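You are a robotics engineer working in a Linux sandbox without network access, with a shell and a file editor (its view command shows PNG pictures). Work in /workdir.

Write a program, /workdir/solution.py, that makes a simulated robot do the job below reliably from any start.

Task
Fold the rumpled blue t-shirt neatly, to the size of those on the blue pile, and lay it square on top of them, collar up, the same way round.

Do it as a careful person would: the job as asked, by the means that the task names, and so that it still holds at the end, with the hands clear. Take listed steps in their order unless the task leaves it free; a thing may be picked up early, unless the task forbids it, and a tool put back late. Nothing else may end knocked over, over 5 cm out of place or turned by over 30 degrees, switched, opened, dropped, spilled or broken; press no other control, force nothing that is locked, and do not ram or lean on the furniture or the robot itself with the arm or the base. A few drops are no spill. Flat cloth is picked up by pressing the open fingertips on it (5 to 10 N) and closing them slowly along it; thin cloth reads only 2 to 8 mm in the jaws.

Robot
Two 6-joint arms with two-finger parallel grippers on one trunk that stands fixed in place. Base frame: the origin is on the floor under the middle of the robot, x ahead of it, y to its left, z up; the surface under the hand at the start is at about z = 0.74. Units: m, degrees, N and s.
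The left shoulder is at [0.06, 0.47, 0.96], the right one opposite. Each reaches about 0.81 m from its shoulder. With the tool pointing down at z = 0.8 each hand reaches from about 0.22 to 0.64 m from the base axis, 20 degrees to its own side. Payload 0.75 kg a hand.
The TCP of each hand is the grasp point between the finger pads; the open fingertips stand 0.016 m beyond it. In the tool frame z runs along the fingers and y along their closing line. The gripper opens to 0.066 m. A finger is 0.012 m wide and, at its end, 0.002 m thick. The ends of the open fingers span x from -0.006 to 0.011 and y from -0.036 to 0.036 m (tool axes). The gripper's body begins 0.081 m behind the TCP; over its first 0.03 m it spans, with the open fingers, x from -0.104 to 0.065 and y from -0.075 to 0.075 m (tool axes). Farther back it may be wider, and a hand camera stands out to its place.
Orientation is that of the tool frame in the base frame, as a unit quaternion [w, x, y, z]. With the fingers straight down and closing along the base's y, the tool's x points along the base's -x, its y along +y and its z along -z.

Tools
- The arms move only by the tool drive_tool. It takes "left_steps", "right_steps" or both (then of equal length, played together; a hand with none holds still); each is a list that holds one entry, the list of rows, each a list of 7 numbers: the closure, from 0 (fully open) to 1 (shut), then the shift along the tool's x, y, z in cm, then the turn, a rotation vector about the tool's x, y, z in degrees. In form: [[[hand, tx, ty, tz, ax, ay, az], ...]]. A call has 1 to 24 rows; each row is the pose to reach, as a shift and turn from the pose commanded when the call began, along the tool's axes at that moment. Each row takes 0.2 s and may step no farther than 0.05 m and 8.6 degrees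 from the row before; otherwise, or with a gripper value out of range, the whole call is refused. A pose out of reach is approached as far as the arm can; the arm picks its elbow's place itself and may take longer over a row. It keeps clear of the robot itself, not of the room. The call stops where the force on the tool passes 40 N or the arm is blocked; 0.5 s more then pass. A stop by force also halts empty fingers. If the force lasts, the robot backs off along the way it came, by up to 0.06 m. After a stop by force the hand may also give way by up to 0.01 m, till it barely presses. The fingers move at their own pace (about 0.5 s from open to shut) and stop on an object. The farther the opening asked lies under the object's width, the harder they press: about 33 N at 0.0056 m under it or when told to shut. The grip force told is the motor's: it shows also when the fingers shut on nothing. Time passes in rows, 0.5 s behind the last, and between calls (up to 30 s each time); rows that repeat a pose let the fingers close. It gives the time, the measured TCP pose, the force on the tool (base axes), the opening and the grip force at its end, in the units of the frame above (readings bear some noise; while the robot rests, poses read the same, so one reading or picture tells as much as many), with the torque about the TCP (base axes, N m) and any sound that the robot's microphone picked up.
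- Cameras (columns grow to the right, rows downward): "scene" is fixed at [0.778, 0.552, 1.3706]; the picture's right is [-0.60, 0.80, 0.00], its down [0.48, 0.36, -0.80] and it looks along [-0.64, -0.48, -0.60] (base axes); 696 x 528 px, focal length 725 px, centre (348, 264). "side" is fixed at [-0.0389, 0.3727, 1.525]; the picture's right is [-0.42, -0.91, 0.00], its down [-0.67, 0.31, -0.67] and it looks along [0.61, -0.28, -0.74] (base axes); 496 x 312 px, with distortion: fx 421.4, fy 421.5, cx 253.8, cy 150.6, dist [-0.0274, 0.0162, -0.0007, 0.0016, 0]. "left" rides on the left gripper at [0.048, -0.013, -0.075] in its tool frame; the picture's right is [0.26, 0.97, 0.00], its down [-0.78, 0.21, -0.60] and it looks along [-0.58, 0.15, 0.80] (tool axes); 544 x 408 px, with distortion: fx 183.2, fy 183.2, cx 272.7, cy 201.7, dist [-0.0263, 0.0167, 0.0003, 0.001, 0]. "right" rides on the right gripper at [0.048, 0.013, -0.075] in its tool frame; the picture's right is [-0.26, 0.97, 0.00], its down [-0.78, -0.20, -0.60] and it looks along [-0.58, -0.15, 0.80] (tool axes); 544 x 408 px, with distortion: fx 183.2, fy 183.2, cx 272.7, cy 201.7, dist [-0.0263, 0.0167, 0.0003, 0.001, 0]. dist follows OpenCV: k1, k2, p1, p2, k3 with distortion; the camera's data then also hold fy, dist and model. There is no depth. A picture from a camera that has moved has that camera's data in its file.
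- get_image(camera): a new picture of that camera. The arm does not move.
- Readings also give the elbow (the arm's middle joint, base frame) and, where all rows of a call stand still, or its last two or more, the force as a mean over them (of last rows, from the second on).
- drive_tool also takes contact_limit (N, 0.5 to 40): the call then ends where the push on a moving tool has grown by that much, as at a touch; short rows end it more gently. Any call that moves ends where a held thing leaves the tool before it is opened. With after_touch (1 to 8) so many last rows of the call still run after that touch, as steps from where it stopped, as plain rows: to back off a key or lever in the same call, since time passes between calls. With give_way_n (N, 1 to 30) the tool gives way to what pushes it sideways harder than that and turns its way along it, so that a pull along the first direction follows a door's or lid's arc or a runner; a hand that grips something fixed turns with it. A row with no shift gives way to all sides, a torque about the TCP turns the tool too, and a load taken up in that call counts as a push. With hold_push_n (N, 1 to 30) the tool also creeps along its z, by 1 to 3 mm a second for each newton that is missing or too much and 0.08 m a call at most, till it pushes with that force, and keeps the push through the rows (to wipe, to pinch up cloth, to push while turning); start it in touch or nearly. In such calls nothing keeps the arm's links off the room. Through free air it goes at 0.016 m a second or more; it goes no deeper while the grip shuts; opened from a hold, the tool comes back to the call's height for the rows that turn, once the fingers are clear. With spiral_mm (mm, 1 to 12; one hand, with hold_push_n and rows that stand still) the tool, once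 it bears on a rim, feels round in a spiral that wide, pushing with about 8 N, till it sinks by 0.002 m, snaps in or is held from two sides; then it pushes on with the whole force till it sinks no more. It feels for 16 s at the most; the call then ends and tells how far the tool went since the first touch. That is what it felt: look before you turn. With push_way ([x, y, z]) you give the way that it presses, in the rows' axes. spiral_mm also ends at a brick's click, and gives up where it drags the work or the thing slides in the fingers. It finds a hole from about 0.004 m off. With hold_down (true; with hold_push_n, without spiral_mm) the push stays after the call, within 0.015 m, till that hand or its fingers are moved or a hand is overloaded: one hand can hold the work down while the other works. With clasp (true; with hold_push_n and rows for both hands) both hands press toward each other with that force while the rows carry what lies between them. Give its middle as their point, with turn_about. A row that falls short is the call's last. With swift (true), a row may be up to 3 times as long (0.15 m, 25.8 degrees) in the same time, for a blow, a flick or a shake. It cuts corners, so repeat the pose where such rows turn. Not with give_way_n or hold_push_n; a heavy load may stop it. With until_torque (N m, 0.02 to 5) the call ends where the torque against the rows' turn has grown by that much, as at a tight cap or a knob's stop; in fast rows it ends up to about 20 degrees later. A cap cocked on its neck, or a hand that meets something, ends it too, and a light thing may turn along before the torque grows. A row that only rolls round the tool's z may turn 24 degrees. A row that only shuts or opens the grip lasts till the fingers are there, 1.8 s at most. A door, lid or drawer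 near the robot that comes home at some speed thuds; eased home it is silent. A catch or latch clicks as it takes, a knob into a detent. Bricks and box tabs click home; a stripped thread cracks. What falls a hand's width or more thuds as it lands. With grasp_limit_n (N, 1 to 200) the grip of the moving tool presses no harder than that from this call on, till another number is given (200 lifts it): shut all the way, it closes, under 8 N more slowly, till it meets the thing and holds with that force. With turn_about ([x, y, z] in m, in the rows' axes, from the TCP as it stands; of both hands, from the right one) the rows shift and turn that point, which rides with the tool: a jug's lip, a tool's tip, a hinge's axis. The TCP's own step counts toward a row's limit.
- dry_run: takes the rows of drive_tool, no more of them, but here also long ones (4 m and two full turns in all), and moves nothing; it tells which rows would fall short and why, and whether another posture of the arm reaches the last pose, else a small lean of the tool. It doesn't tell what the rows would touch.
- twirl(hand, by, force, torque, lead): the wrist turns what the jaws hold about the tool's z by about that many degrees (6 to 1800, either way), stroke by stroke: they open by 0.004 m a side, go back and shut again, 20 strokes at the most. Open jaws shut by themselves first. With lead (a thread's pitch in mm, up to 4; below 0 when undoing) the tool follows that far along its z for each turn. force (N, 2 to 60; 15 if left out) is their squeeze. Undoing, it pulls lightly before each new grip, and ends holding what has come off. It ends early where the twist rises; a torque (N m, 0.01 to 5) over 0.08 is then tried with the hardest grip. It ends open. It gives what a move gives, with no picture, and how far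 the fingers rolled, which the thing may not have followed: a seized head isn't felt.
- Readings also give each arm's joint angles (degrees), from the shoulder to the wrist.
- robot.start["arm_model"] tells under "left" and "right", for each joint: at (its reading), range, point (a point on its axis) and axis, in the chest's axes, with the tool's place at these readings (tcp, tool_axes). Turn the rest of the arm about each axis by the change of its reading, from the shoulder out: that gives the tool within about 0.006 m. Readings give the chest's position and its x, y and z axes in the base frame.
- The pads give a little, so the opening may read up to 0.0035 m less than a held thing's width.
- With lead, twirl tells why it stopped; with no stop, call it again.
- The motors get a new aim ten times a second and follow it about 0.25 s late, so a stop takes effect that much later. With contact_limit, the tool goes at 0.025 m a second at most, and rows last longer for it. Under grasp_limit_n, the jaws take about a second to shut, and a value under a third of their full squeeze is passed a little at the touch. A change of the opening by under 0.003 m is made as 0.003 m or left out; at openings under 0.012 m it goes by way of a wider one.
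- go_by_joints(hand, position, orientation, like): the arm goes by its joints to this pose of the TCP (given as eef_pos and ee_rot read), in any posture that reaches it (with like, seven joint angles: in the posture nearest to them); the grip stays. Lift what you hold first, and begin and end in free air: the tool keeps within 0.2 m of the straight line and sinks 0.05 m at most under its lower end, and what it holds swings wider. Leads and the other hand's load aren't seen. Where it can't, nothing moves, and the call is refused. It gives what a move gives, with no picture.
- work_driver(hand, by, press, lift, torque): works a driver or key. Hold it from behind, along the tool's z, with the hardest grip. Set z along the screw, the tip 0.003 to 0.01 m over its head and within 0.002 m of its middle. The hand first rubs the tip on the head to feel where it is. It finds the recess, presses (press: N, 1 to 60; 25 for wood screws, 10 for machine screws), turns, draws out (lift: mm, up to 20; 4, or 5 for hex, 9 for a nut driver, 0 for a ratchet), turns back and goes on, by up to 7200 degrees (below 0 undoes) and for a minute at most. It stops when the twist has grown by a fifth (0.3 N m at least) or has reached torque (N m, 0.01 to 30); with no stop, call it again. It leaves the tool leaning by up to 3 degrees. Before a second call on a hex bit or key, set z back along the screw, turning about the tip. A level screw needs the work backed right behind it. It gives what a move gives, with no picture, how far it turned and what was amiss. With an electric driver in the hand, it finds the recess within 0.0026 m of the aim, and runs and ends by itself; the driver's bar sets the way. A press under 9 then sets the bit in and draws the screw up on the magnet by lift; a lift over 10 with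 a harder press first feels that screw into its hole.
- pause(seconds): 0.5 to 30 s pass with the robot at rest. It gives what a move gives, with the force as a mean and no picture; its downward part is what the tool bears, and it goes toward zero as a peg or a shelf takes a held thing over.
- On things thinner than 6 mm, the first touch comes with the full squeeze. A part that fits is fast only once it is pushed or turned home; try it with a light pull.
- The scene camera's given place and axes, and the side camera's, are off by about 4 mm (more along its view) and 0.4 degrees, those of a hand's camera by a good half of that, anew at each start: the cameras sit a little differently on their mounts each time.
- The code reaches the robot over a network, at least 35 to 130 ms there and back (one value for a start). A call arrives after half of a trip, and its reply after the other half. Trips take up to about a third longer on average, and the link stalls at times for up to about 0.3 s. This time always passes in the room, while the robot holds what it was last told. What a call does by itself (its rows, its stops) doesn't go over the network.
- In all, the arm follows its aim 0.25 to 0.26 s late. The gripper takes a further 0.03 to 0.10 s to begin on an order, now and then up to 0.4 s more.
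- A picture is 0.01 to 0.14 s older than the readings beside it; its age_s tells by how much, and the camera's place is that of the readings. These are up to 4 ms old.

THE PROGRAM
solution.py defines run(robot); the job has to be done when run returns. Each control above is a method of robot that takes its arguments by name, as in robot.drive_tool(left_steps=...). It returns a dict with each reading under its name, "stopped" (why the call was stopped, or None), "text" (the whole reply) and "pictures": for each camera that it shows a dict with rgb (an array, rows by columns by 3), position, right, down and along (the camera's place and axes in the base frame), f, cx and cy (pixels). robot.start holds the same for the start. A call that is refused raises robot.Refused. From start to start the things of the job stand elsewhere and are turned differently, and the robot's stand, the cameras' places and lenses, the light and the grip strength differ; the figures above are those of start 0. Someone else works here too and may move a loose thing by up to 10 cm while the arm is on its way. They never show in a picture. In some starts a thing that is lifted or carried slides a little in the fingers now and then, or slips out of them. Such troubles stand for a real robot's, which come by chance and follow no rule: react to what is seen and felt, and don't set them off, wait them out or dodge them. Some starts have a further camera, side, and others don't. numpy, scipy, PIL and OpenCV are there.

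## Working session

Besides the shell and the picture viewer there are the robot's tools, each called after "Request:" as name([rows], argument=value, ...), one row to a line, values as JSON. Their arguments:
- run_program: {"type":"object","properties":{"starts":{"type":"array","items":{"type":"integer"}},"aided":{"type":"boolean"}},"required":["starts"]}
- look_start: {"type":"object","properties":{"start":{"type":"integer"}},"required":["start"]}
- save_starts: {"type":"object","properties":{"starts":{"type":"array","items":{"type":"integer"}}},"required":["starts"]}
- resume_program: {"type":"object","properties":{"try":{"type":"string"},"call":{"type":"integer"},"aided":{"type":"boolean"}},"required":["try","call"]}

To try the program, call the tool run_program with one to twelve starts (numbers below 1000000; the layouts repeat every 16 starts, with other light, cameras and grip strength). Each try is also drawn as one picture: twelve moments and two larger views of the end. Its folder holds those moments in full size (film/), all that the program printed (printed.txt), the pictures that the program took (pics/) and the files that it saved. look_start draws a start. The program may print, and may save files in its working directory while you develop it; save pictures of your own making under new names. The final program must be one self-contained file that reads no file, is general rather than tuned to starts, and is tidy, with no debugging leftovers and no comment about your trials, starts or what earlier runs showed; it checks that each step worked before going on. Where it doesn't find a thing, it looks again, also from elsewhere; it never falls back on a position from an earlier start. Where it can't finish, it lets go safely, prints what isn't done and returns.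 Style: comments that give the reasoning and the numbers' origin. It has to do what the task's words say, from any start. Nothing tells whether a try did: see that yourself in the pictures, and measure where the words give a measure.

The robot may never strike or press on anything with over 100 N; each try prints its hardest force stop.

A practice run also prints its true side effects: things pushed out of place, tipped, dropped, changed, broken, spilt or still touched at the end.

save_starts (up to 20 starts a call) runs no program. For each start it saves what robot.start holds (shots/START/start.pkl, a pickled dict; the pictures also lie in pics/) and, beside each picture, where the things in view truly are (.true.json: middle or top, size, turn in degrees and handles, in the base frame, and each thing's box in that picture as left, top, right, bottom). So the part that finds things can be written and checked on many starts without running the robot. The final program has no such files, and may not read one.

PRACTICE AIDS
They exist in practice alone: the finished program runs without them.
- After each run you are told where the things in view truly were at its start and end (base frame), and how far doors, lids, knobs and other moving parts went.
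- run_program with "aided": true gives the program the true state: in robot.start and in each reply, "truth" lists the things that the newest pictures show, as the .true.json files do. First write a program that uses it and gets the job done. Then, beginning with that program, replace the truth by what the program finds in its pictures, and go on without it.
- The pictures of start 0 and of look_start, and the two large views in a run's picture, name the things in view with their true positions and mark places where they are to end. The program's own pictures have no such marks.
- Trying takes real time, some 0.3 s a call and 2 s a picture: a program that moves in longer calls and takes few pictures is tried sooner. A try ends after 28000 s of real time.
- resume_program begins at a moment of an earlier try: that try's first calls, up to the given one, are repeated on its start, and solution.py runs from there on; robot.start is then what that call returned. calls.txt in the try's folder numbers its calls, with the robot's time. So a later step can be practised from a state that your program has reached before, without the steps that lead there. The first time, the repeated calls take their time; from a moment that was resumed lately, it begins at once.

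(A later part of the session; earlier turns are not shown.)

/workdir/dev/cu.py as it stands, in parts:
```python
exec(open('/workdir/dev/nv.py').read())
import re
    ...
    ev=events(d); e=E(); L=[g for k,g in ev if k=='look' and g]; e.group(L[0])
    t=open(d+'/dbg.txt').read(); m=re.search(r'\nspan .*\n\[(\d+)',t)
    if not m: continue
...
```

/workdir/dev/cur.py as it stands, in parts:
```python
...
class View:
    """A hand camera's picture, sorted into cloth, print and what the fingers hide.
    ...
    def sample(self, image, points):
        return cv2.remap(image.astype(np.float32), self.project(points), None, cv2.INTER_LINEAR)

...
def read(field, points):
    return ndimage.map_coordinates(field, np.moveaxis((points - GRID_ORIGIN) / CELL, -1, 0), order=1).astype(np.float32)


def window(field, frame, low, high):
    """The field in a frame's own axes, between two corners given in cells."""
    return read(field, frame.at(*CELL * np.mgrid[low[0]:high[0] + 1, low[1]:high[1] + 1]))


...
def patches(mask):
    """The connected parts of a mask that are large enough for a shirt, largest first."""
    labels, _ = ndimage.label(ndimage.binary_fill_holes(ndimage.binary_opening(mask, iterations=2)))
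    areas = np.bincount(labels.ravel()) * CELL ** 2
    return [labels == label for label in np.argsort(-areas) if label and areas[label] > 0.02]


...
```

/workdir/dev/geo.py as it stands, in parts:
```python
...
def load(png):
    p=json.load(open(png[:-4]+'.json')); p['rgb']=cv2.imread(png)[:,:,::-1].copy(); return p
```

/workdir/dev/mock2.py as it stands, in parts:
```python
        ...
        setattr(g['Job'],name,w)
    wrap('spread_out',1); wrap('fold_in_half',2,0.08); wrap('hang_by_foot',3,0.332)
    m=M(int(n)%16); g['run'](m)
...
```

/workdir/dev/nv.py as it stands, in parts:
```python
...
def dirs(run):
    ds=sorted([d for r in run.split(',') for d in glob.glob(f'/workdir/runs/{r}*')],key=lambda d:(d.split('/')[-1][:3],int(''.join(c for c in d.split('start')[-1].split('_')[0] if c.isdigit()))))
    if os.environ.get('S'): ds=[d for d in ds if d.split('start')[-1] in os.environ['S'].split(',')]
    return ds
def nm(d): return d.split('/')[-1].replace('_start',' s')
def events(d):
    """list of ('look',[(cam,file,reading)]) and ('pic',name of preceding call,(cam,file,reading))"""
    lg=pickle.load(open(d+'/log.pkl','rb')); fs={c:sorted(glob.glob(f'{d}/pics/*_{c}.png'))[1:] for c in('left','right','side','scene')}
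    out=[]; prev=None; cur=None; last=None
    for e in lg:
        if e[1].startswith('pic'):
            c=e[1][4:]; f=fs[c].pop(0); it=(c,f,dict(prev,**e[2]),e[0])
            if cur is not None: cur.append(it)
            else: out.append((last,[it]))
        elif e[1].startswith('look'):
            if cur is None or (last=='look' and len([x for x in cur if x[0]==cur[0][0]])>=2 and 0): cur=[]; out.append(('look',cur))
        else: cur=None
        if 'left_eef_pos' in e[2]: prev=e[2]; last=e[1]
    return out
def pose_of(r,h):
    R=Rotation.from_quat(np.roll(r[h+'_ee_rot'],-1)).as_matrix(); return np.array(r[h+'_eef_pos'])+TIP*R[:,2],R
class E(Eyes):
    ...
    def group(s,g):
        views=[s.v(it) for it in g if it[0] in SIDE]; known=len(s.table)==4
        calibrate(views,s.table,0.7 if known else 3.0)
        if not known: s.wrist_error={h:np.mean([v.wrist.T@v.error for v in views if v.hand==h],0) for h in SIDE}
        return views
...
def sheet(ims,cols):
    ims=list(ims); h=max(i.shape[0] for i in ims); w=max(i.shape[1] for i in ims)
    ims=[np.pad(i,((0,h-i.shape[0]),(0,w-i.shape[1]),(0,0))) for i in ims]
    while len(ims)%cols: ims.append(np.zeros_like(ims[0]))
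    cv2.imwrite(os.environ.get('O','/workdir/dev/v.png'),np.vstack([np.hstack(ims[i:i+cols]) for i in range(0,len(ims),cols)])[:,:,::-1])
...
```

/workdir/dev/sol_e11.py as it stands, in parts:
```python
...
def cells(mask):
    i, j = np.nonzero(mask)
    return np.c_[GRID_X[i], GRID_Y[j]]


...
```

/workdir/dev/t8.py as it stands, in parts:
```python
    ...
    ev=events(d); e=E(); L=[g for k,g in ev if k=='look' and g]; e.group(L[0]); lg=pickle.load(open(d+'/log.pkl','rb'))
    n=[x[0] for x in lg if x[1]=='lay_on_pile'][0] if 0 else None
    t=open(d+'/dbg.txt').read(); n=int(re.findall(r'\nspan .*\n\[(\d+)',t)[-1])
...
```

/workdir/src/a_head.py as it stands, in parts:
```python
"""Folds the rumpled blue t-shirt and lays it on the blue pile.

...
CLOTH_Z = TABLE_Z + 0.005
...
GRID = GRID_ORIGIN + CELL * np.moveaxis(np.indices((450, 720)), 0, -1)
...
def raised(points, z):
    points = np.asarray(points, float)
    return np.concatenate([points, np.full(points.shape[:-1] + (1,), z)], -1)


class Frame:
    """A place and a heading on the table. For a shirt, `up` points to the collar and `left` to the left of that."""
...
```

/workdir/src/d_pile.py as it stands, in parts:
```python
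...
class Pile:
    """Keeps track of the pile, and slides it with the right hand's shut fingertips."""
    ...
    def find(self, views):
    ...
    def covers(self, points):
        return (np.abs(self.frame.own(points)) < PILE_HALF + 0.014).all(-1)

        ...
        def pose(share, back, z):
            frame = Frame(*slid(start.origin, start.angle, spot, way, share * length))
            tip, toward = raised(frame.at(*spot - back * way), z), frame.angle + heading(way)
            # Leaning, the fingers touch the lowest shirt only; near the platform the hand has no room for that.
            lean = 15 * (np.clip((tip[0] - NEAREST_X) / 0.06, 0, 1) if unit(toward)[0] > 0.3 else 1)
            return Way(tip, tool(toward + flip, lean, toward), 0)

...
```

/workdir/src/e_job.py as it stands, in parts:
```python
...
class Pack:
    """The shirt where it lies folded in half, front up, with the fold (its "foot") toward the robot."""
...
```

View /workdir/dev/v.png

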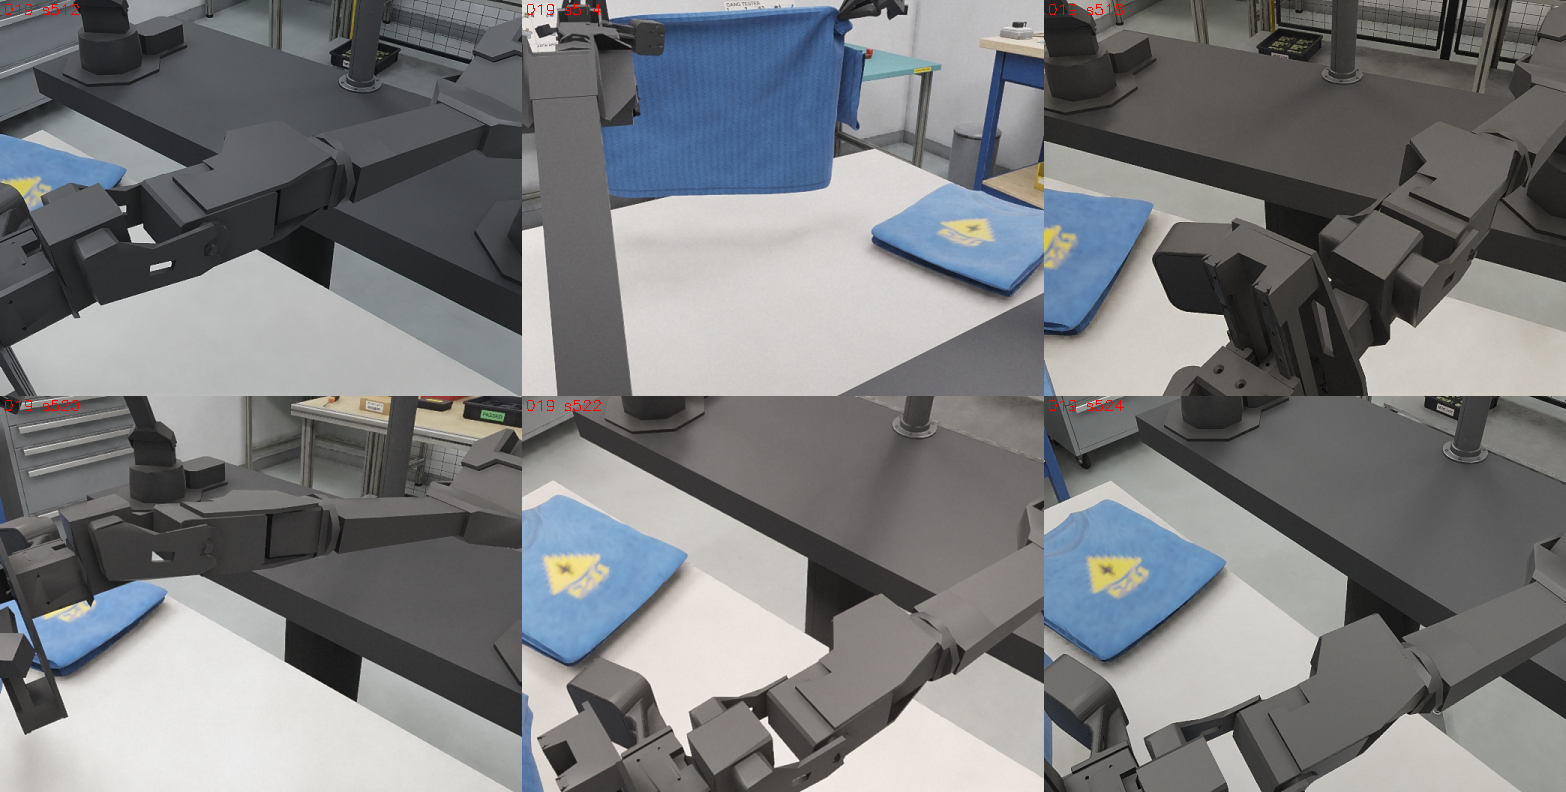

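View /workdir/dev/v2.png

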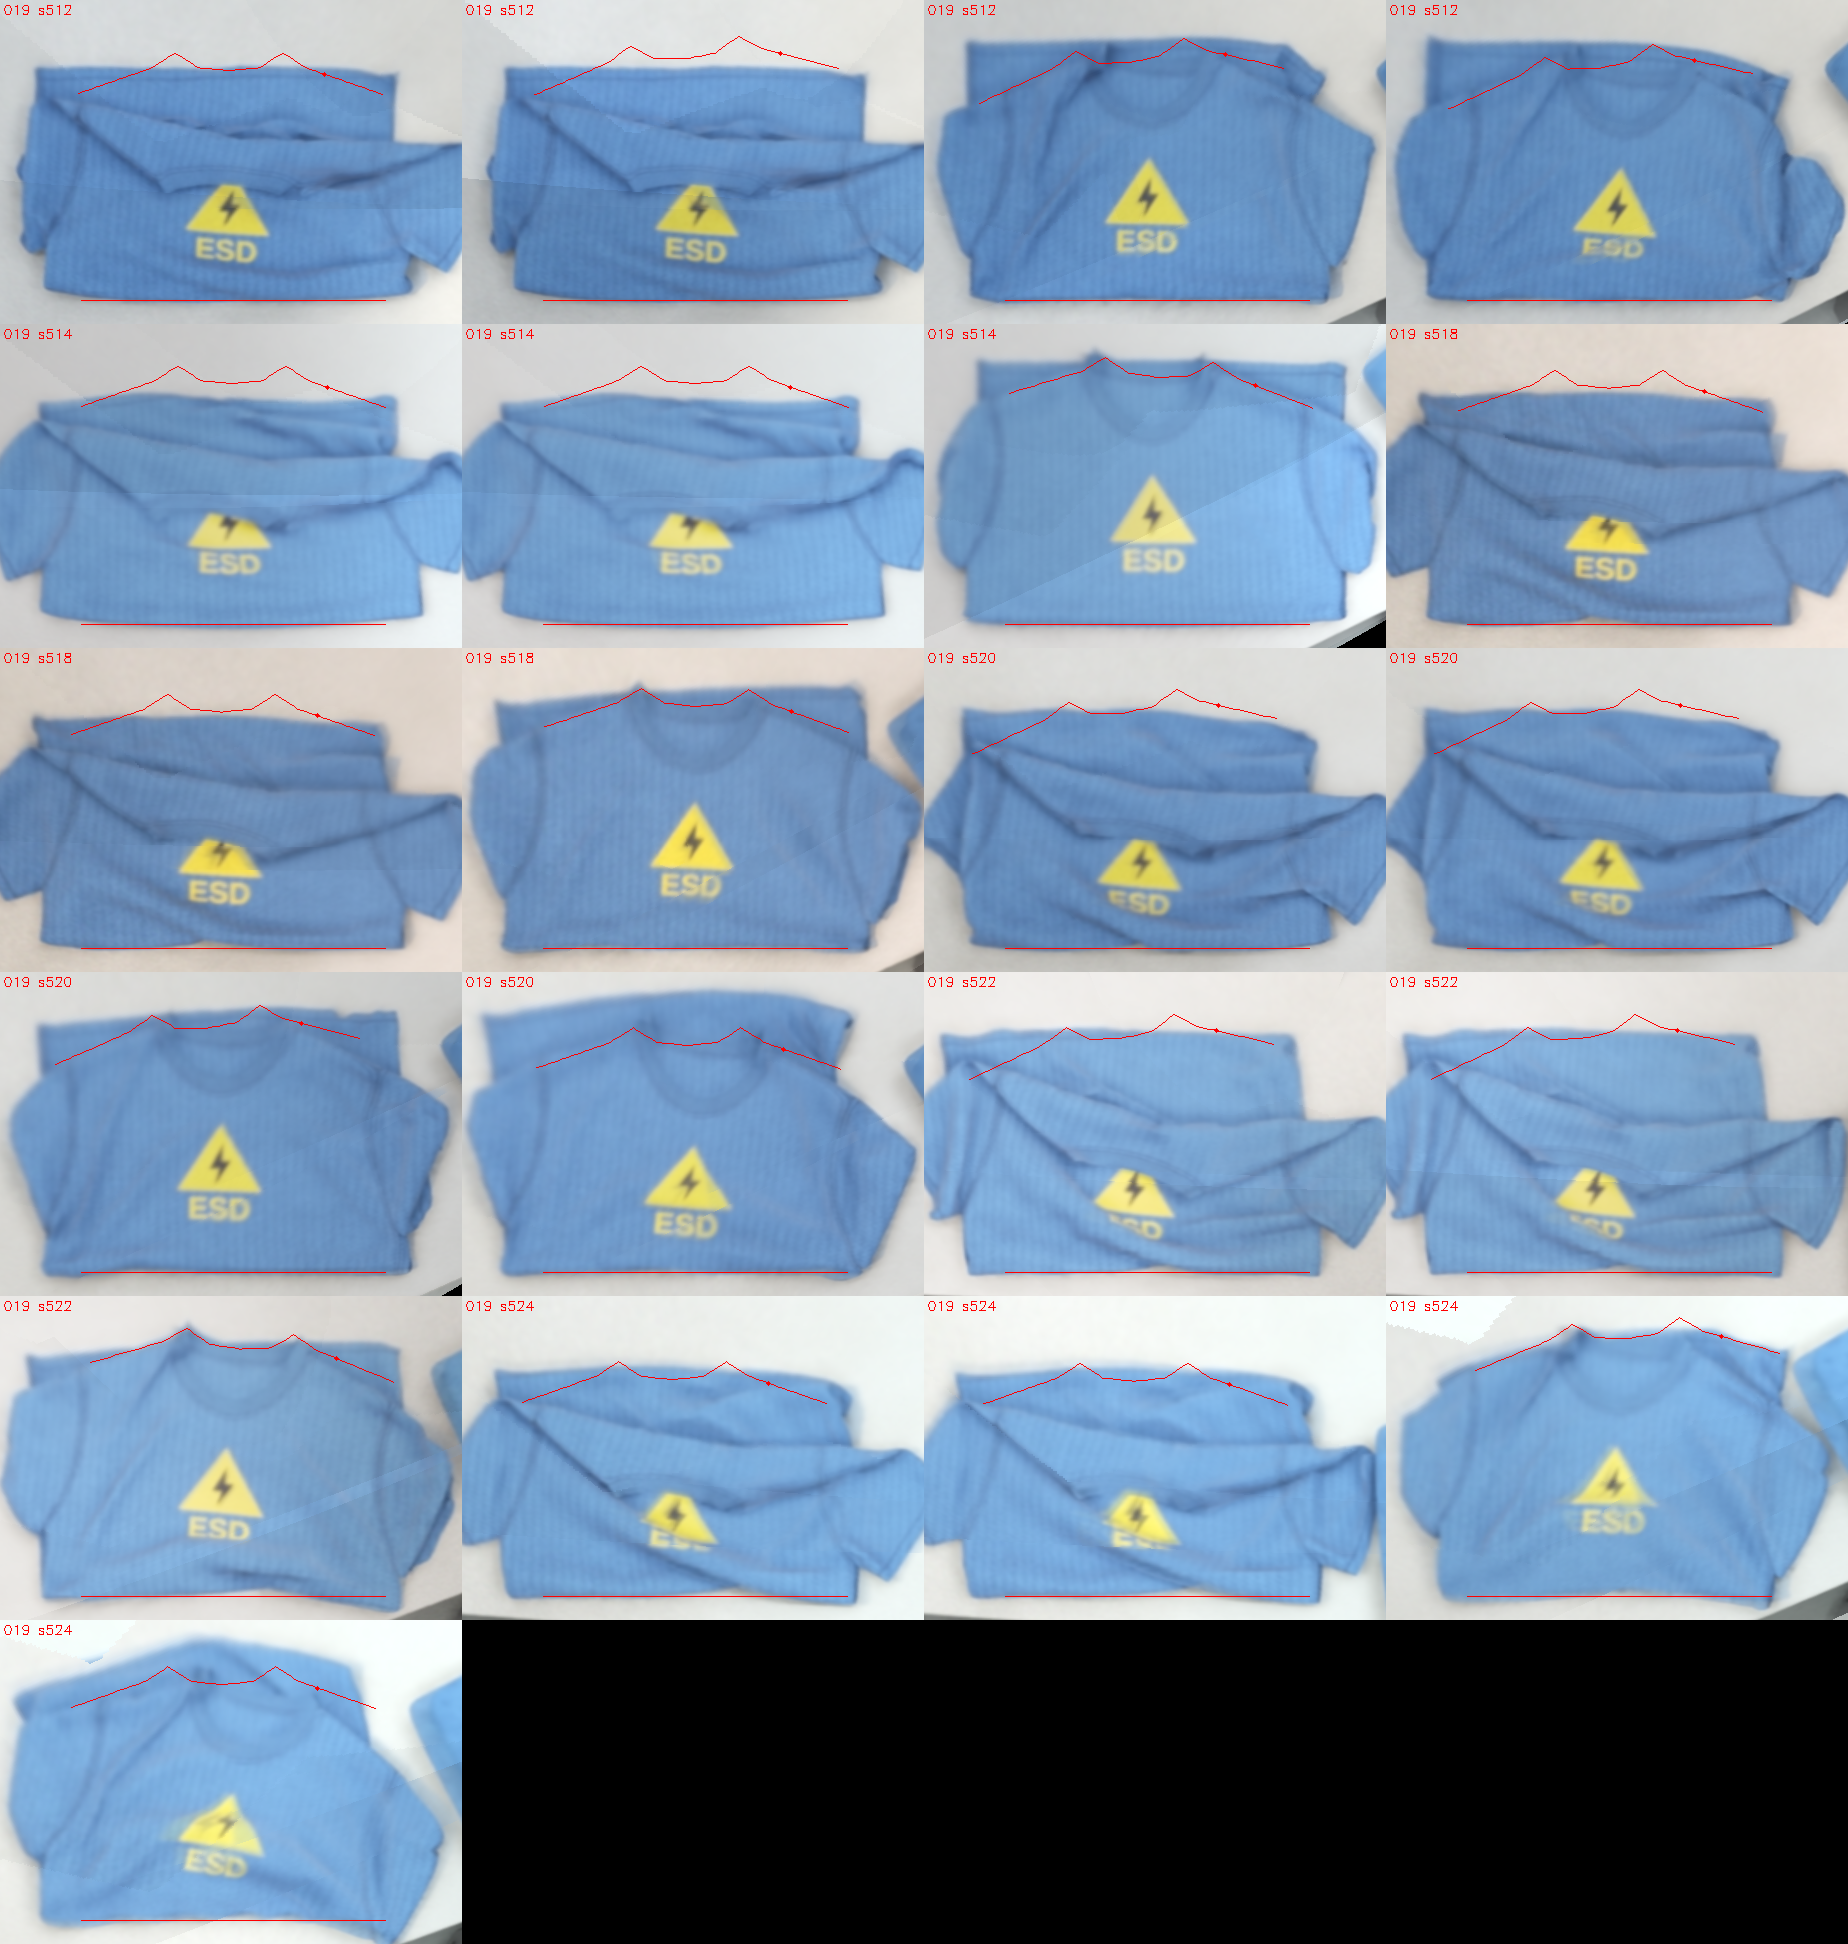

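```bash
cd /workdir; cat > dev/t9.py <<'EOF'
exec(open('/workdir/dev/nv.py').read())
import re
np.set_printoptions(precision=3,suppress=True,linewidth=250,legacy='1.25')
def say(*a): pass
out={}
for d in dirs(sys.argv[1]):
    EV=events(d); e=E(); lg=pickle.load(open(d+'/log.pkl','rb')); first=True; t=open(d+'/dbg.txt').read(); rows=[]
    looks=[g for kk,g in EV if kk=='look' and len(g)>=4 and {'left','right'}<={x[0] for x in g}]
    for i,g in enumerate(looks):
        V=e.group(g)
        if i==0: continue
        nxt=next((x[1] for x in lg if x[0]>g[-1][3] and x[1] in('hang_by_foot','lay_on_pile','push','spread_out')),None)
        if nxt not in('hang_by_foot','lay_on_pile'): continue
        P=Pile(None,e)
        try: P.find(V)
        except Setback: continue
        rows.append((g[0][3],nxt,V,P.frame,dict(e.table),{h:v.copy() for h,v in e.wrist_error.items()}))
        plan=e.plan(V,CLOTH_Z); plan.cloth[P.covers(GRID)]=0; m=patches(plan.cloth>0)
        if not m: continue
        k=Pack(plan,m[0]); c=k.cells[(k.cells[:,0]<0.035)&(k.cells[:,0]>0.015)][:,1]
        sp=[np.linalg.norm(pose_of(x[2],'left')[0]-pose_of(x[2],'right')[0]) for x in lg if x[0]>g[-1][3] and x[1]==nxt][:9]
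        print(nm(d),'out',re.findall(r'out (\S+)',t)[:1],'edge %.3f'%e.table[0,-1],nxt,'sides',np.array([c.max(),c.min()]),'width %.3f'%(c.max()-c.min()),'spans',np.array(sp))
    out[nm(d)]=rows
for k,rows in out.items():
    for r in rows:
        for v in r[2]: v.rgb=v.rgb.astype(np.float16); v.light=v.light.astype(np.float16); v.blueness=v.blueness.astype(np.float16)
pickle.dump({k:[(n,x,[vars(v) for v in V],vars(f),tb,we) for n,x,V,f,tb,we in rows] for k,rows in out.items()},open('/tmp/packs_%s.pkl'%sys.argv[1],'wb'))
EOF
(python dev/t9.py 018 > /tmp/a18 &  python dev/t9.py 017 > /tmp/a17 & python dev/t9.py 019 > /tmp/a19; wait); cat /tmp/a17 /tmp/a18 /tmp/a19; nproc
```

```text
017 s304 out ['t=19.5'] edge 0.239 hang_by_foot sides [ 0.242 -0.234] width 0.475 spans [0.409 0.409 0.409 0.401 0.402 0.412 0.412 0.414 0.403]
017 s304 out ['t=19.5'] edge 0.239 lay_on_pile sides [ 0.24  -0.238] width 0.478 spans [0.24  0.236 0.239 0.236 0.241 0.241 0.242 0.245 0.249]
017 s305 out ['t=20.7'] edge 0.292 hang_by_foot sides [ 0.239 -0.243] width 0.482 spans [0.422 0.42  0.417 0.413 0.414 0.42  0.42  0.42  0.412]
017 s305 out ['t=20.7'] edge 0.292 lay_on_pile sides [ 0.234 -0.244] width 0.478 spans [0.238 0.234 0.235 0.234 0.236 0.236 0.236 0.243 0.242]
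017 s306 out ['t=20.9'] edge 0.239 hang_by_foot sides [ 0.235 -0.245] width 0.480 spans [0.426 0.426 0.425 0.42  0.423 0.425 0.432 0.427 0.421]
017 s306 out ['t=20.9'] edge 0.239 lay_on_pile sides [ 0.242 -0.238] width 0.480 spans [0.232 0.23  0.231 0.231 0.231 0.231 0.228 0.239 0.241]
017 s307 out ['t=14.6'] edge 0.239 hang_by_foot sides [ 0.237 -0.235] width 0.472 spans [0.441 0.438 0.438 0.432 0.432 0.44  0.443 0.441 0.434]
017 s307 out ['t=14.6'] edge 0.239 hang_by_foot sides [ 0.245 -0.243] width 0.488 spans [0.427 0.423 0.421 0.415 0.415 0.423 0.428 0.424 0.421]
017 s307 out ['t=14.6'] edge 0.239 lay_on_pile sides [ 0.247 -0.235] width 0.482 spans [0.228 0.229 0.227 0.23  0.228 0.228 0.226 0.237 0.236]
017 s308 out ['t=21.0'] edge 0.245 hang_by_foot sides [ 0.239 -0.243] width 0.482 spans [0.421 0.417 0.416 0.412 0.413 0.422 0.418 0.42  0.412]
017 s308 out ['t=21.0'] edge 0.245 hang_by_foot sides [ 0.213 -0.243] width 0.456 spans [0.435 0.431 0.429 0.423 0.424 0.431 0.441 0.433 0.426]
017 s308 out ['t=21.0'] edge 0.245 lay_on_pile sides [ 0.225 -0.233] width 0.458 spans [0.242 0.242 0.241 0.243 0.245 0.245 0.246 0.25  0.247]
017 s310 out ['t=19.9'] edge 0.243 hang_by_foot sides [ 0.244 -0.241] width 0.485 spans [0.41  0.411 0.411 0.404 0.405 0.409 0.41  0.412 0.404]
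017 s310 out ['t=19.9'] edge 0.243 hang_by_foot sides [ 0.242 -0.24 ] width 0.482 spans [0.418 0.414 0.411 0.41  0.409 0.415 0.416 0.415 0.41 ]
017 s310 out ['t=19.9'] edge 0.243 lay_on_pile sides [ 0.236 -0.242] width 0.478 spans [0.258 0.259 0.256 0.255 0.256 0.256 0.251 0.261 0.27 ]
017 s312 out ['t=21.0'] edge 0.238 hang_by_foot sides [ 0.237 -0.236] width 0.473 spans [0.425 0.426 0.426 0.42  0.421 0.43  0.428 0.428 0.42 ]
017 s312 out ['t=21.0'] edge 0.238 lay_on_pile sides [ 0.244 -0.232] width 0.476 spans [0.24  0.238 0.24  0.24  0.239 0.239 0.239 0.249 0.246]
017 s314 out ['t=19.7'] edge 0.287 hang_by_foot sides [ 0.245 -0.242] width 0.487 spans [0.417 0.415 0.414 0.409 0.41  0.414 0.42  0.418 0.408]
017 s314 out ['t=19.7'] edge 0.287 hang_by_foot sides [ 0.238 -0.24 ] width 0.478 spans [0.428 0.423 0.421 0.414 0.415 0.426 0.425 0.423 0.416]
017 s314 out ['t=19.7'] edge 0.287 lay_on_pile sides [ 0.234 -0.246] width 0.480 spans [0.228 0.228 0.226 0.226 0.227 0.227 0.227 0.232 0.234]
017 s315 out ['t=14.8'] edge 0.242 hang_by_foot sides [ 0.233 -0.227] width 0.460 spans [0.425 0.425 0.424 0.42  0.421 0.429 0.43  0.428 0.42 ]
017 s315 out ['t=14.8'] edge 0.242 hang_by_foot sides [ 0.232 -0.236] width 0.468 spans [0.429 0.427 0.422 0.418 0.419 0.425 0.431 0.424 0.42 ]
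017 s315 out ['t=14.8'] edge 0.242 lay_on_pile sides [ 0.23  -0.244] width 0.474 spans [0.251 0.248 0.249 0.249 0.251 0.251 0.253 0.256 0.255]
017 s316 out ['t=15.5'] edge 0.285 hang_by_foot sides [ 0.239 -0.231] width 0.470 spans [0.426 0.425 0.422 0.421 0.419 0.421 0.431 0.419 0.415]
017 s316 out ['t=15.5'] edge 0.285 hang_by_foot sides [ 0.242 -0.232] width 0.475 spans [0.432 0.43  0.426 0.42  0.423 0.43  0.434 0.432 0.42 ]
017 s316 out ['t=15.5'] edge 0.285 lay_on_pile sides [ 0.24 -0.23] width 0.470 spans [0.241 0.239 0.238 0.237 0.237 0.237 0.239 0.244 0.241]
017 s318 out ['t=21.4'] edge 0.288 hang_by_foot sides [ 0.242 -0.243] width 0.485 spans [0.419 0.417 0.42  0.411 0.415 0.422 0.421 0.426 0.412]
017 s318 out ['t=21.4'] edge 0.288 hang_by_foot sides [ 0.237 -0.244] width 0.480 spans [0.431 0.428 0.426 0.425 0.425 0.427 0.429 0.437 0.421]
017 s318 out ['t=21.4'] edge 0.288 lay_on_pile sides [ 0.234 -0.246] width 0.480 spans [0.232 0.234 0.231 0.234 0.232 0.233 0.233 0.24  0.24 ]
017 s319 out ['t=20.6'] edge 0.243 hang_by_foot sides [ 0.247 -0.208] width 0.454 spans [0.416 0.417 0.417 0.413 0.414 0.414 0.423 0.415 0.412]
017 s319 out ['t=20.6'] edge 0.243 lay_on_pile sides [ 0.223 -0.237] width 0.460 spans [0.254 0.253 0.253 0.253 0.258 0.258 0.257 0.268]
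018 s400 out ['t=21.1'] edge 0.245 hang_by_foot sides [ 0.242 -0.233] width 0.475 spans [0.413 0.411 0.41  0.407 0.406 0.407 0.411 0.41  0.408]
018 s400 out ['t=21.1'] edge 0.245 lay_on_pile sides [ 0.243 -0.23 ] width 0.474 spans [0.289 0.285 0.286 0.284 0.289 0.288 0.289 0.292 0.293]
018 s401 out ['t=21.8'] edge 0.288 hang_by_foot sides [ 0.241 -0.244] width 0.485 spans [0.437 0.435 0.432 0.428 0.427 0.432 0.435 0.434 0.431]
018 s401 out ['t=21.8'] edge 0.288 lay_on_pile sides [ 0.245 -0.241] width 0.486 spans [0.295 0.291 0.292 0.283 0.29  0.29  0.289 0.295 0.292]
018 s402 out ['t=15.3'] edge 0.240 hang_by_foot sides [ 0.234 -0.234] width 0.468 spans [0.419 0.419 0.415 0.413 0.412 0.417 0.418 0.415 0.413]
018 s402 out ['t=15.3'] edge 0.240 lay_on_pile sides [ 0.239 -0.24 ] width 0.479 spans [0.303 0.297 0.298 0.292 0.297 0.297 0.297 0.302 0.307]
018 s403 out ['t=21.2'] edge 0.240 hang_by_foot sides [ 0.242 -0.24 ] width 0.482 spans [0.427 0.427 0.423 0.42  0.42  0.424 0.426 0.423 0.427]
018 s403 out ['t=21.2'] edge 0.240 lay_on_pile sides [ 0.242 -0.244] width 0.487 spans [0.293 0.287 0.288 0.279 0.283 0.284 0.284 0.291 0.288]
018 s404 out ['t=20.3'] edge 0.242 hang_by_foot sides [ 0.247 -0.249] width 0.496 spans [0.428 0.424 0.423 0.42  0.419 0.422 0.428 0.424 0.428]
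018 s404 out ['t=20.3'] edge 0.242 hang_by_foot sides [ 0.246 -0.249] width 0.495 spans [0.423 0.423 0.423 0.423 0.421 0.42  0.427 0.427 0.425]
018 s404 out ['t=20.3'] edge 0.242 lay_on_pile sides [ 0.246 -0.246] width 0.491 spans [0.271 0.27  0.267 0.257 0.266 0.266 0.266 0.269 0.268]
018 s405 out ['t=20.0'] edge 0.241 hang_by_foot sides [ 0.241 -0.237] width 0.478 spans [0.426 0.423 0.422 0.421 0.42  0.421 0.426 0.423 0.423]
018 s405 out ['t=20.0'] edge 0.241 lay_on_pile sides [ 0.244 -0.236] width 0.480 spans [0.287 0.287 0.282 0.271 0.279 0.279 0.279 0.286 0.285]
018 s407 out ['t=19.4'] edge 0.245 hang_by_foot sides [ 0.238 -0.236] width 0.474 spans [0.409 0.409 0.408 0.406 0.404 0.409 0.411 0.406 0.408]
018 s407 out ['t=19.4'] edge 0.245 lay_on_pile sides [ 0.231 -0.236] width 0.467 spans [0.281 0.276 0.277 0.268 0.274 0.275 0.275 0.28  0.281]
018 s409 out ['t=22.4'] edge 0.239 hang_by_foot sides [ 0.244 -0.228] width 0.473 spans [0.44  0.436 0.434 0.431 0.432 0.433 0.438 0.433 0.435]
018 s409 out ['t=22.4'] edge 0.239 hang_by_foot sides [ 0.245 -0.228] width 0.473 spans [0.44  0.436 0.434 0.431 0.432 0.433 0.438 0.433 0.435]
018 s409 out ['t=22.4'] edge 0.239 hang_by_foot sides [ 0.245 -0.229] width 0.474 spans [0.44  0.436 0.434 0.431 0.432 0.433 0.438 0.433 0.435]
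018 s409 out ['t=22.4'] edge 0.239 lay_on_pile sides [ 0.245 -0.231] width 0.476 spans [0.294 0.295 0.291 0.285 0.29  0.29  0.291 0.295 0.296]
018 s410 out ['t=15.6'] edge 0.286 hang_by_foot sides [ 0.233 -0.245] width 0.478 spans [0.42  0.415 0.415 0.414 0.414 0.417 0.417 0.418 0.416]
018 s410 out ['t=15.6'] edge 0.286 lay_on_pile sides [ 0.232 -0.243] width 0.475 spans [0.313 0.313 0.309 0.3   0.302 0.302 0.303 0.309 0.311]
018 s413 out ['t=20.2'] edge 0.291 hang_by_foot sides [ 0.245 -0.238] width 0.483 spans [0.436 0.434 0.431 0.425 0.424 0.429 0.429 0.427 0.424]
018 s413 out ['t=20.2'] edge 0.291 hang_by_foot sides [ 0.245 -0.238] width 0.483 spans [0.436 0.434 0.431 0.425 0.424 0.429 0.429 0.427 0.424]
018 s413 out ['t=20.2'] edge 0.291 hang_by_foot sides [ 0.244 -0.238] width 0.483 spans [0.436 0.434 0.431 0.425 0.424 0.429 0.429 0.427 0.424]
018 s413 out ['t=20.2'] edge 0.291 hang_by_foot sides [ 0.245 -0.238] width 0.483 spans [0.436 0.434 0.431 0.425 0.424 0.429 0.429 0.427 0.424]
018 s413 out ['t=20.2'] edge 0.291 hang_by_foot sides [ 0.244 -0.238] width 0.483 spans [0.436 0.434 0.431 0.425 0.424 0.429 0.429 0.427 0.424]
018 s413 out ['t=20.2'] edge 0.291 hang_by_foot sides [ 0.249 -0.263] width 0.512 spans [0.43  0.431 0.429 0.429 0.428 0.429 0.43  0.43  0.429]
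018 s413 out ['t=20.2'] edge 0.291 lay_on_pile sides [ 0.247 -0.273] width 0.520 spans [0.281 0.277 0.277 0.269 0.274 0.274 0.274 0.28  0.281]
018 s414 out ['t=19.7'] edge 0.288 hang_by_foot sides [ 0.243 -0.232] width 0.475 spans [0.427 0.426 0.422 0.421 0.42  0.419 0.425 0.421 0.422]
018 s414 out ['t=19.7'] edge 0.288 lay_on_pile sides [ 0.245 -0.237] width 0.482 spans [0.286 0.282 0.282 0.274 0.277 0.277 0.277 0.285 0.284]
018 s415 out ['t=20.9'] edge 0.239 hang_by_foot sides [ 0.245 -0.229] width 0.474 spans [0.42  0.417 0.415 0.41  0.41  0.411 0.415 0.415 0.413]
018 s415 out ['t=20.9'] edge 0.239 lay_on_pile sides [ 0.231 -0.233] width 0.463 spans [0.296 0.296 0.292 0.286 0.292 0.293 0.294 0.295 0.298]
019 s512 out ['t=20.7'] edge 0.245 hang_by_foot sides [ 0.233 -0.245] width 0.478 spans [0.407 0.403 0.403 0.402 0.401 0.4   0.405 0.403 0.404]
019 s512 out ['t=20.7'] edge 0.245 hang_by_foot sides [ 0.24  -0.228] width 0.468 spans [0.421 0.418 0.419 0.418 0.418 0.415 0.42  0.418 0.42 ]
019 s512 out ['t=20.7'] edge 0.245 lay_on_pile sides [ 0.247 -0.257] width 0.504 spans [0.284 0.283 0.278 0.271 0.275 0.276 0.276 0.285 0.279]
019 s513 out ['t=22.1'] edge 0.292 hang_by_foot sides [ 0.243 -0.245] width 0.488 spans [0.428 0.426 0.423 0.413 0.413 0.426 0.43  0.423 0.423]
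019 s513 out ['t=22.1'] edge 0.292 hang_by_foot sides [ 0.241 -0.245] width 0.486 spans [0.427 0.428 0.423 0.413 0.414 0.427 0.432 0.428 0.425]
019 s513 out ['t=22.1'] edge 0.292 lay_on_pile sides [ 0.239 -0.245] width 0.484 spans [0.26  0.257 0.257 0.25  0.253 0.253 0.253 0.258 0.257]
019 s513 out ['t=22.1'] edge 0.292 lay_on_pile sides [ 0.239 -0.245] width 0.484 spans [0.26  0.257 0.257 0.25  0.253 0.253 0.253 0.258 0.257]
019 s514 out ['t=21.1'] edge 0.242 hang_by_foot sides [ 0.246 -0.248] width 0.494 spans [0.422 0.42  0.42  0.418 0.417 0.419 0.423 0.422 0.422]
019 s514 out ['t=21.1'] edge 0.242 lay_on_pile sides [ 0.245 -0.247] width 0.492 spans [0.276 0.276 0.271 0.266 0.269 0.269 0.27  0.276 0.277]
019 s515 out ['t=21.9'] edge 0.237 hang_by_foot sides [ 0.241 -0.247] width 0.488 spans [0.434 0.433 0.429 0.426 0.426 0.429 0.432 0.43  0.431]
019 s515 out ['t=21.9'] edge 0.237 hang_by_foot sides [ 0.242 -0.246] width 0.488 spans [0.43  0.432 0.428 0.425 0.427 0.427 0.434 0.433 0.432]
019 s515 out ['t=21.9'] edge 0.237 lay_on_pile sides [ 0.246 -0.242] width 0.488 spans [0.259 0.255 0.255 0.249 0.254 0.255 0.256 0.26  0.261]
019 s517 out ['t=20.8'] edge 0.241 hang_by_foot sides [ 0.241 -0.245] width 0.486 spans [0.434 0.433 0.431 0.428 0.427 0.431 0.431 0.432 0.432]
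019 s517 out ['t=20.8'] edge 0.241 lay_on_pile sides [ 0.247 -0.247] width 0.494 spans [0.284 0.279 0.279 0.272 0.278 0.278 0.279 0.285 0.283]
019 s518 out ['t=26.4'] edge 0.243 hang_by_foot sides [ 0.246 -0.223] width 0.470 spans [0.411 0.412 0.411 0.413 0.409 0.412 0.414 0.413 0.412]
019 s518 out ['t=26.4'] edge 0.243 lay_on_pile sides [ 0.245 -0.238] width 0.484 spans [0.265 0.261 0.262 0.257 0.261 0.26  0.263 0.268 0.269]
019 s520 out ['t=16.4'] edge 0.238 hang_by_foot sides [ 0.241 -0.263] width 0.504 spans [0.428 0.424 0.422 0.423 0.423 0.419 0.425 0.422 0.422]
019 s520 out ['t=16.4'] edge 0.238 hang_by_foot sides [ 0.245 -0.233] width 0.478 spans [0.426 0.422 0.423 0.422 0.423 0.422 0.427 0.421 0.42 ]
019 s520 out ['t=16.4'] edge 0.238 lay_on_pile sides [ 0.248 -0.24 ] width 0.487 spans [0.261 0.258 0.254 0.245 0.25  0.25  0.25  0.261 0.258]
019 s522 out ['t=20.2'] edge 0.286 hang_by_foot sides [ 0.247 -0.26 ] width 0.507 spans [0.429 0.427 0.423 0.422 0.423 0.42  0.429 0.42  0.422]
019 s522 out ['t=20.2'] edge 0.286 lay_on_pile sides [ 0.247 -0.233] width 0.479 spans [0.3   0.296 0.296 0.287 0.293 0.293 0.293 0.297 0.3  ]
019 s523 out ['t=20.7'] edge 0.245 hang_by_foot sides [ 0.245 -0.243] width 0.488 spans [0.426 0.425 0.421 0.422 0.419 0.421 0.422 0.424 0.422]
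019 s523 out ['t=20.7'] edge 0.245 hang_by_foot sides [ 0.243 -0.247] width 0.490 spans [0.422 0.423 0.42  0.42  0.419 0.42  0.422 0.423 0.423]
019 s523 out ['t=20.7'] edge 0.245 lay_on_pile sides [ 0.245 -0.245] width 0.490 spans [0.246 0.241 0.242 0.233 0.241 0.242 0.243 0.246 0.246]
019 s524 out ['t=21.7'] edge 0.282 hang_by_foot sides [ 0.246 -0.263] width 0.509 spans [0.427 0.425 0.422 0.419 0.417 0.424 0.424 0.421 0.42 ]
019 s524 out ['t=21.7'] edge 0.282 hang_by_foot sides [ 0.234 -0.221] width 0.454 spans [0.428 0.429 0.424 0.425 0.421 0.43  0.43  0.424 0.426]
019 s524 out ['t=21.7'] edge 0.282 lay_on_pile sides [ 0.247 -0.249] width 0.496 spans [0.306 0.303 0.302 0.292 0.298 0.298 0.299 0.303 0.303]
019 s525 out ['t=20.4'] edge 0.288 hang_by_foot sides [ 0.239 -0.245] width 0.484 spans [0.427 0.423 0.421 0.417 0.418 0.42  0.424 0.422 0.421]
019 s525 out ['t=20.4'] edge 0.288 lay_on_pile sides [ 0.246 -0.245] width 0.491 spans [0.266 0.266 0.261 0.252 0.26  0.26  0.258 0.266 0.265]
019 s526 out ['t=26.3'] edge 0.284 hang_by_foot sides [ 0.236 -0.248] width 0.484 spans [0.424 0.42  0.42  0.414 0.413 0.421 0.424 0.418 0.418]
019 s526 out ['t=26.3'] edge 0.284 lay_on_pile sides [ 0.247 -0.242] width 0.489 spans [0.262 0.262 0.258 0.25  0.252 0.252 0.253 0.26  0.259]
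2
```

```bash
cd /workdir; cp -r src dev/src019; cat > dev/pk.py <<'EOF'
exec(open('/workdir/dev/nv.py').read())
np.set_printoptions(precision=3,suppress=True,linewidth=250,legacy='1.25')
def packs(runs,kind=None):
    for r in runs.split(','):
        for name,rows in pickle.load(open('/tmp/packs_%s.pkl'%r,'rb')).items():
            if os.environ.get('S') and name.split(' s')[-1] not in os.environ['S'].split(','): continue
            d='/workdir/runs/'+name.replace(' s','_start'); lg=pickle.load(open(d+'/log.pkl','rb'))
            seen=set()
            for n,nxt,Vs,f,tb,we in rows:
                hung=sum(1 for i,x in enumerate(lg) if x[0]<n and x[1]=='release' and lg[i-1][1]=='hang_by_foot')
                if hung in seen or (kind=='hung' and not hung) or (kind=='first' and hung): continue
                seen.add(hung); V=[]
                for s in Vs:
                    v=View.__new__(View); v.__dict__.update(s); v.rgb=v.rgb.astype(np.float32); v.light=v.light.astype(np.float32); v.blueness=v.blueness.astype(np.float32); V.append(v)
                e=E(); e.table=tb; e.wrist_error=we; P=Pile(None,e); P.frame=Frame(f['origin'],f['angle'])
                tr=[y for x in lg if x[0]<=n+4 and x[2].get('truth') for y in x[2]['truth'] if y['name']=='blue t-shirt']
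                yield name+' h%d'%hung,V,e,P,tr[-1] if tr else None
EOF
cat > dev/t10.py <<'EOF'
exec(open('/workdir/dev/pk.py').read())
def say(*a): pass
ims=[]
for name,V,e,P,tr in packs(sys.argv[1],'hung'):
    plan=e.plan(V,CLOTH_Z); plan.cloth[P.covers(GRID)]=0; k=Pack(plan,patches(plan.cloth>0)[0])
    pts=raised(GRID,CLOTH_Z+0.003); tot=0; wt=1e-9
    for v in V:
        s=v.sample(np.dstack([np.log(v.light),v.cloth&~v.print,~v.hidden]),pts); way=pts-v.pose()[0]
        m=(s[...,1]>0.99).astype(np.float32); m=ndimage.binary_erosion(m,iterations=2).astype(np.float32)
        bg=cv2.GaussianBlur(s[...,0]*m,(0,0),5)/(cv2.GaussianBlur(m,(0,0),5)+1e-6)
        dark=(bg-cv2.GaussianBlur(s[...,0],(0,0),0.8))*m
        w=(way[...,2]**2/np.sum(way**2,-1))**6*np.minimum(ndimage.distance_transform_edt(s[...,2]>0.99)/10,1)/np.sum(way**2,-1)
        tot=tot+w*dark; wt=wt+w
    f=window(tot/wt,k.frame,(-10,-150),(195,150))[::-1,::-1]
    im=np.clip(160-f*3000,0,255).astype(np.uint8); im=cv2.resize(np.dstack([im]*3),None,fx=1.5,fy=1.5); cv2.putText(im,name,(3,14),0,0.5,(255,0,0),1); ims.append(im)
sheet(ims,4)
EOF
python dev/t10.py 019
```

```text
(no output)
```

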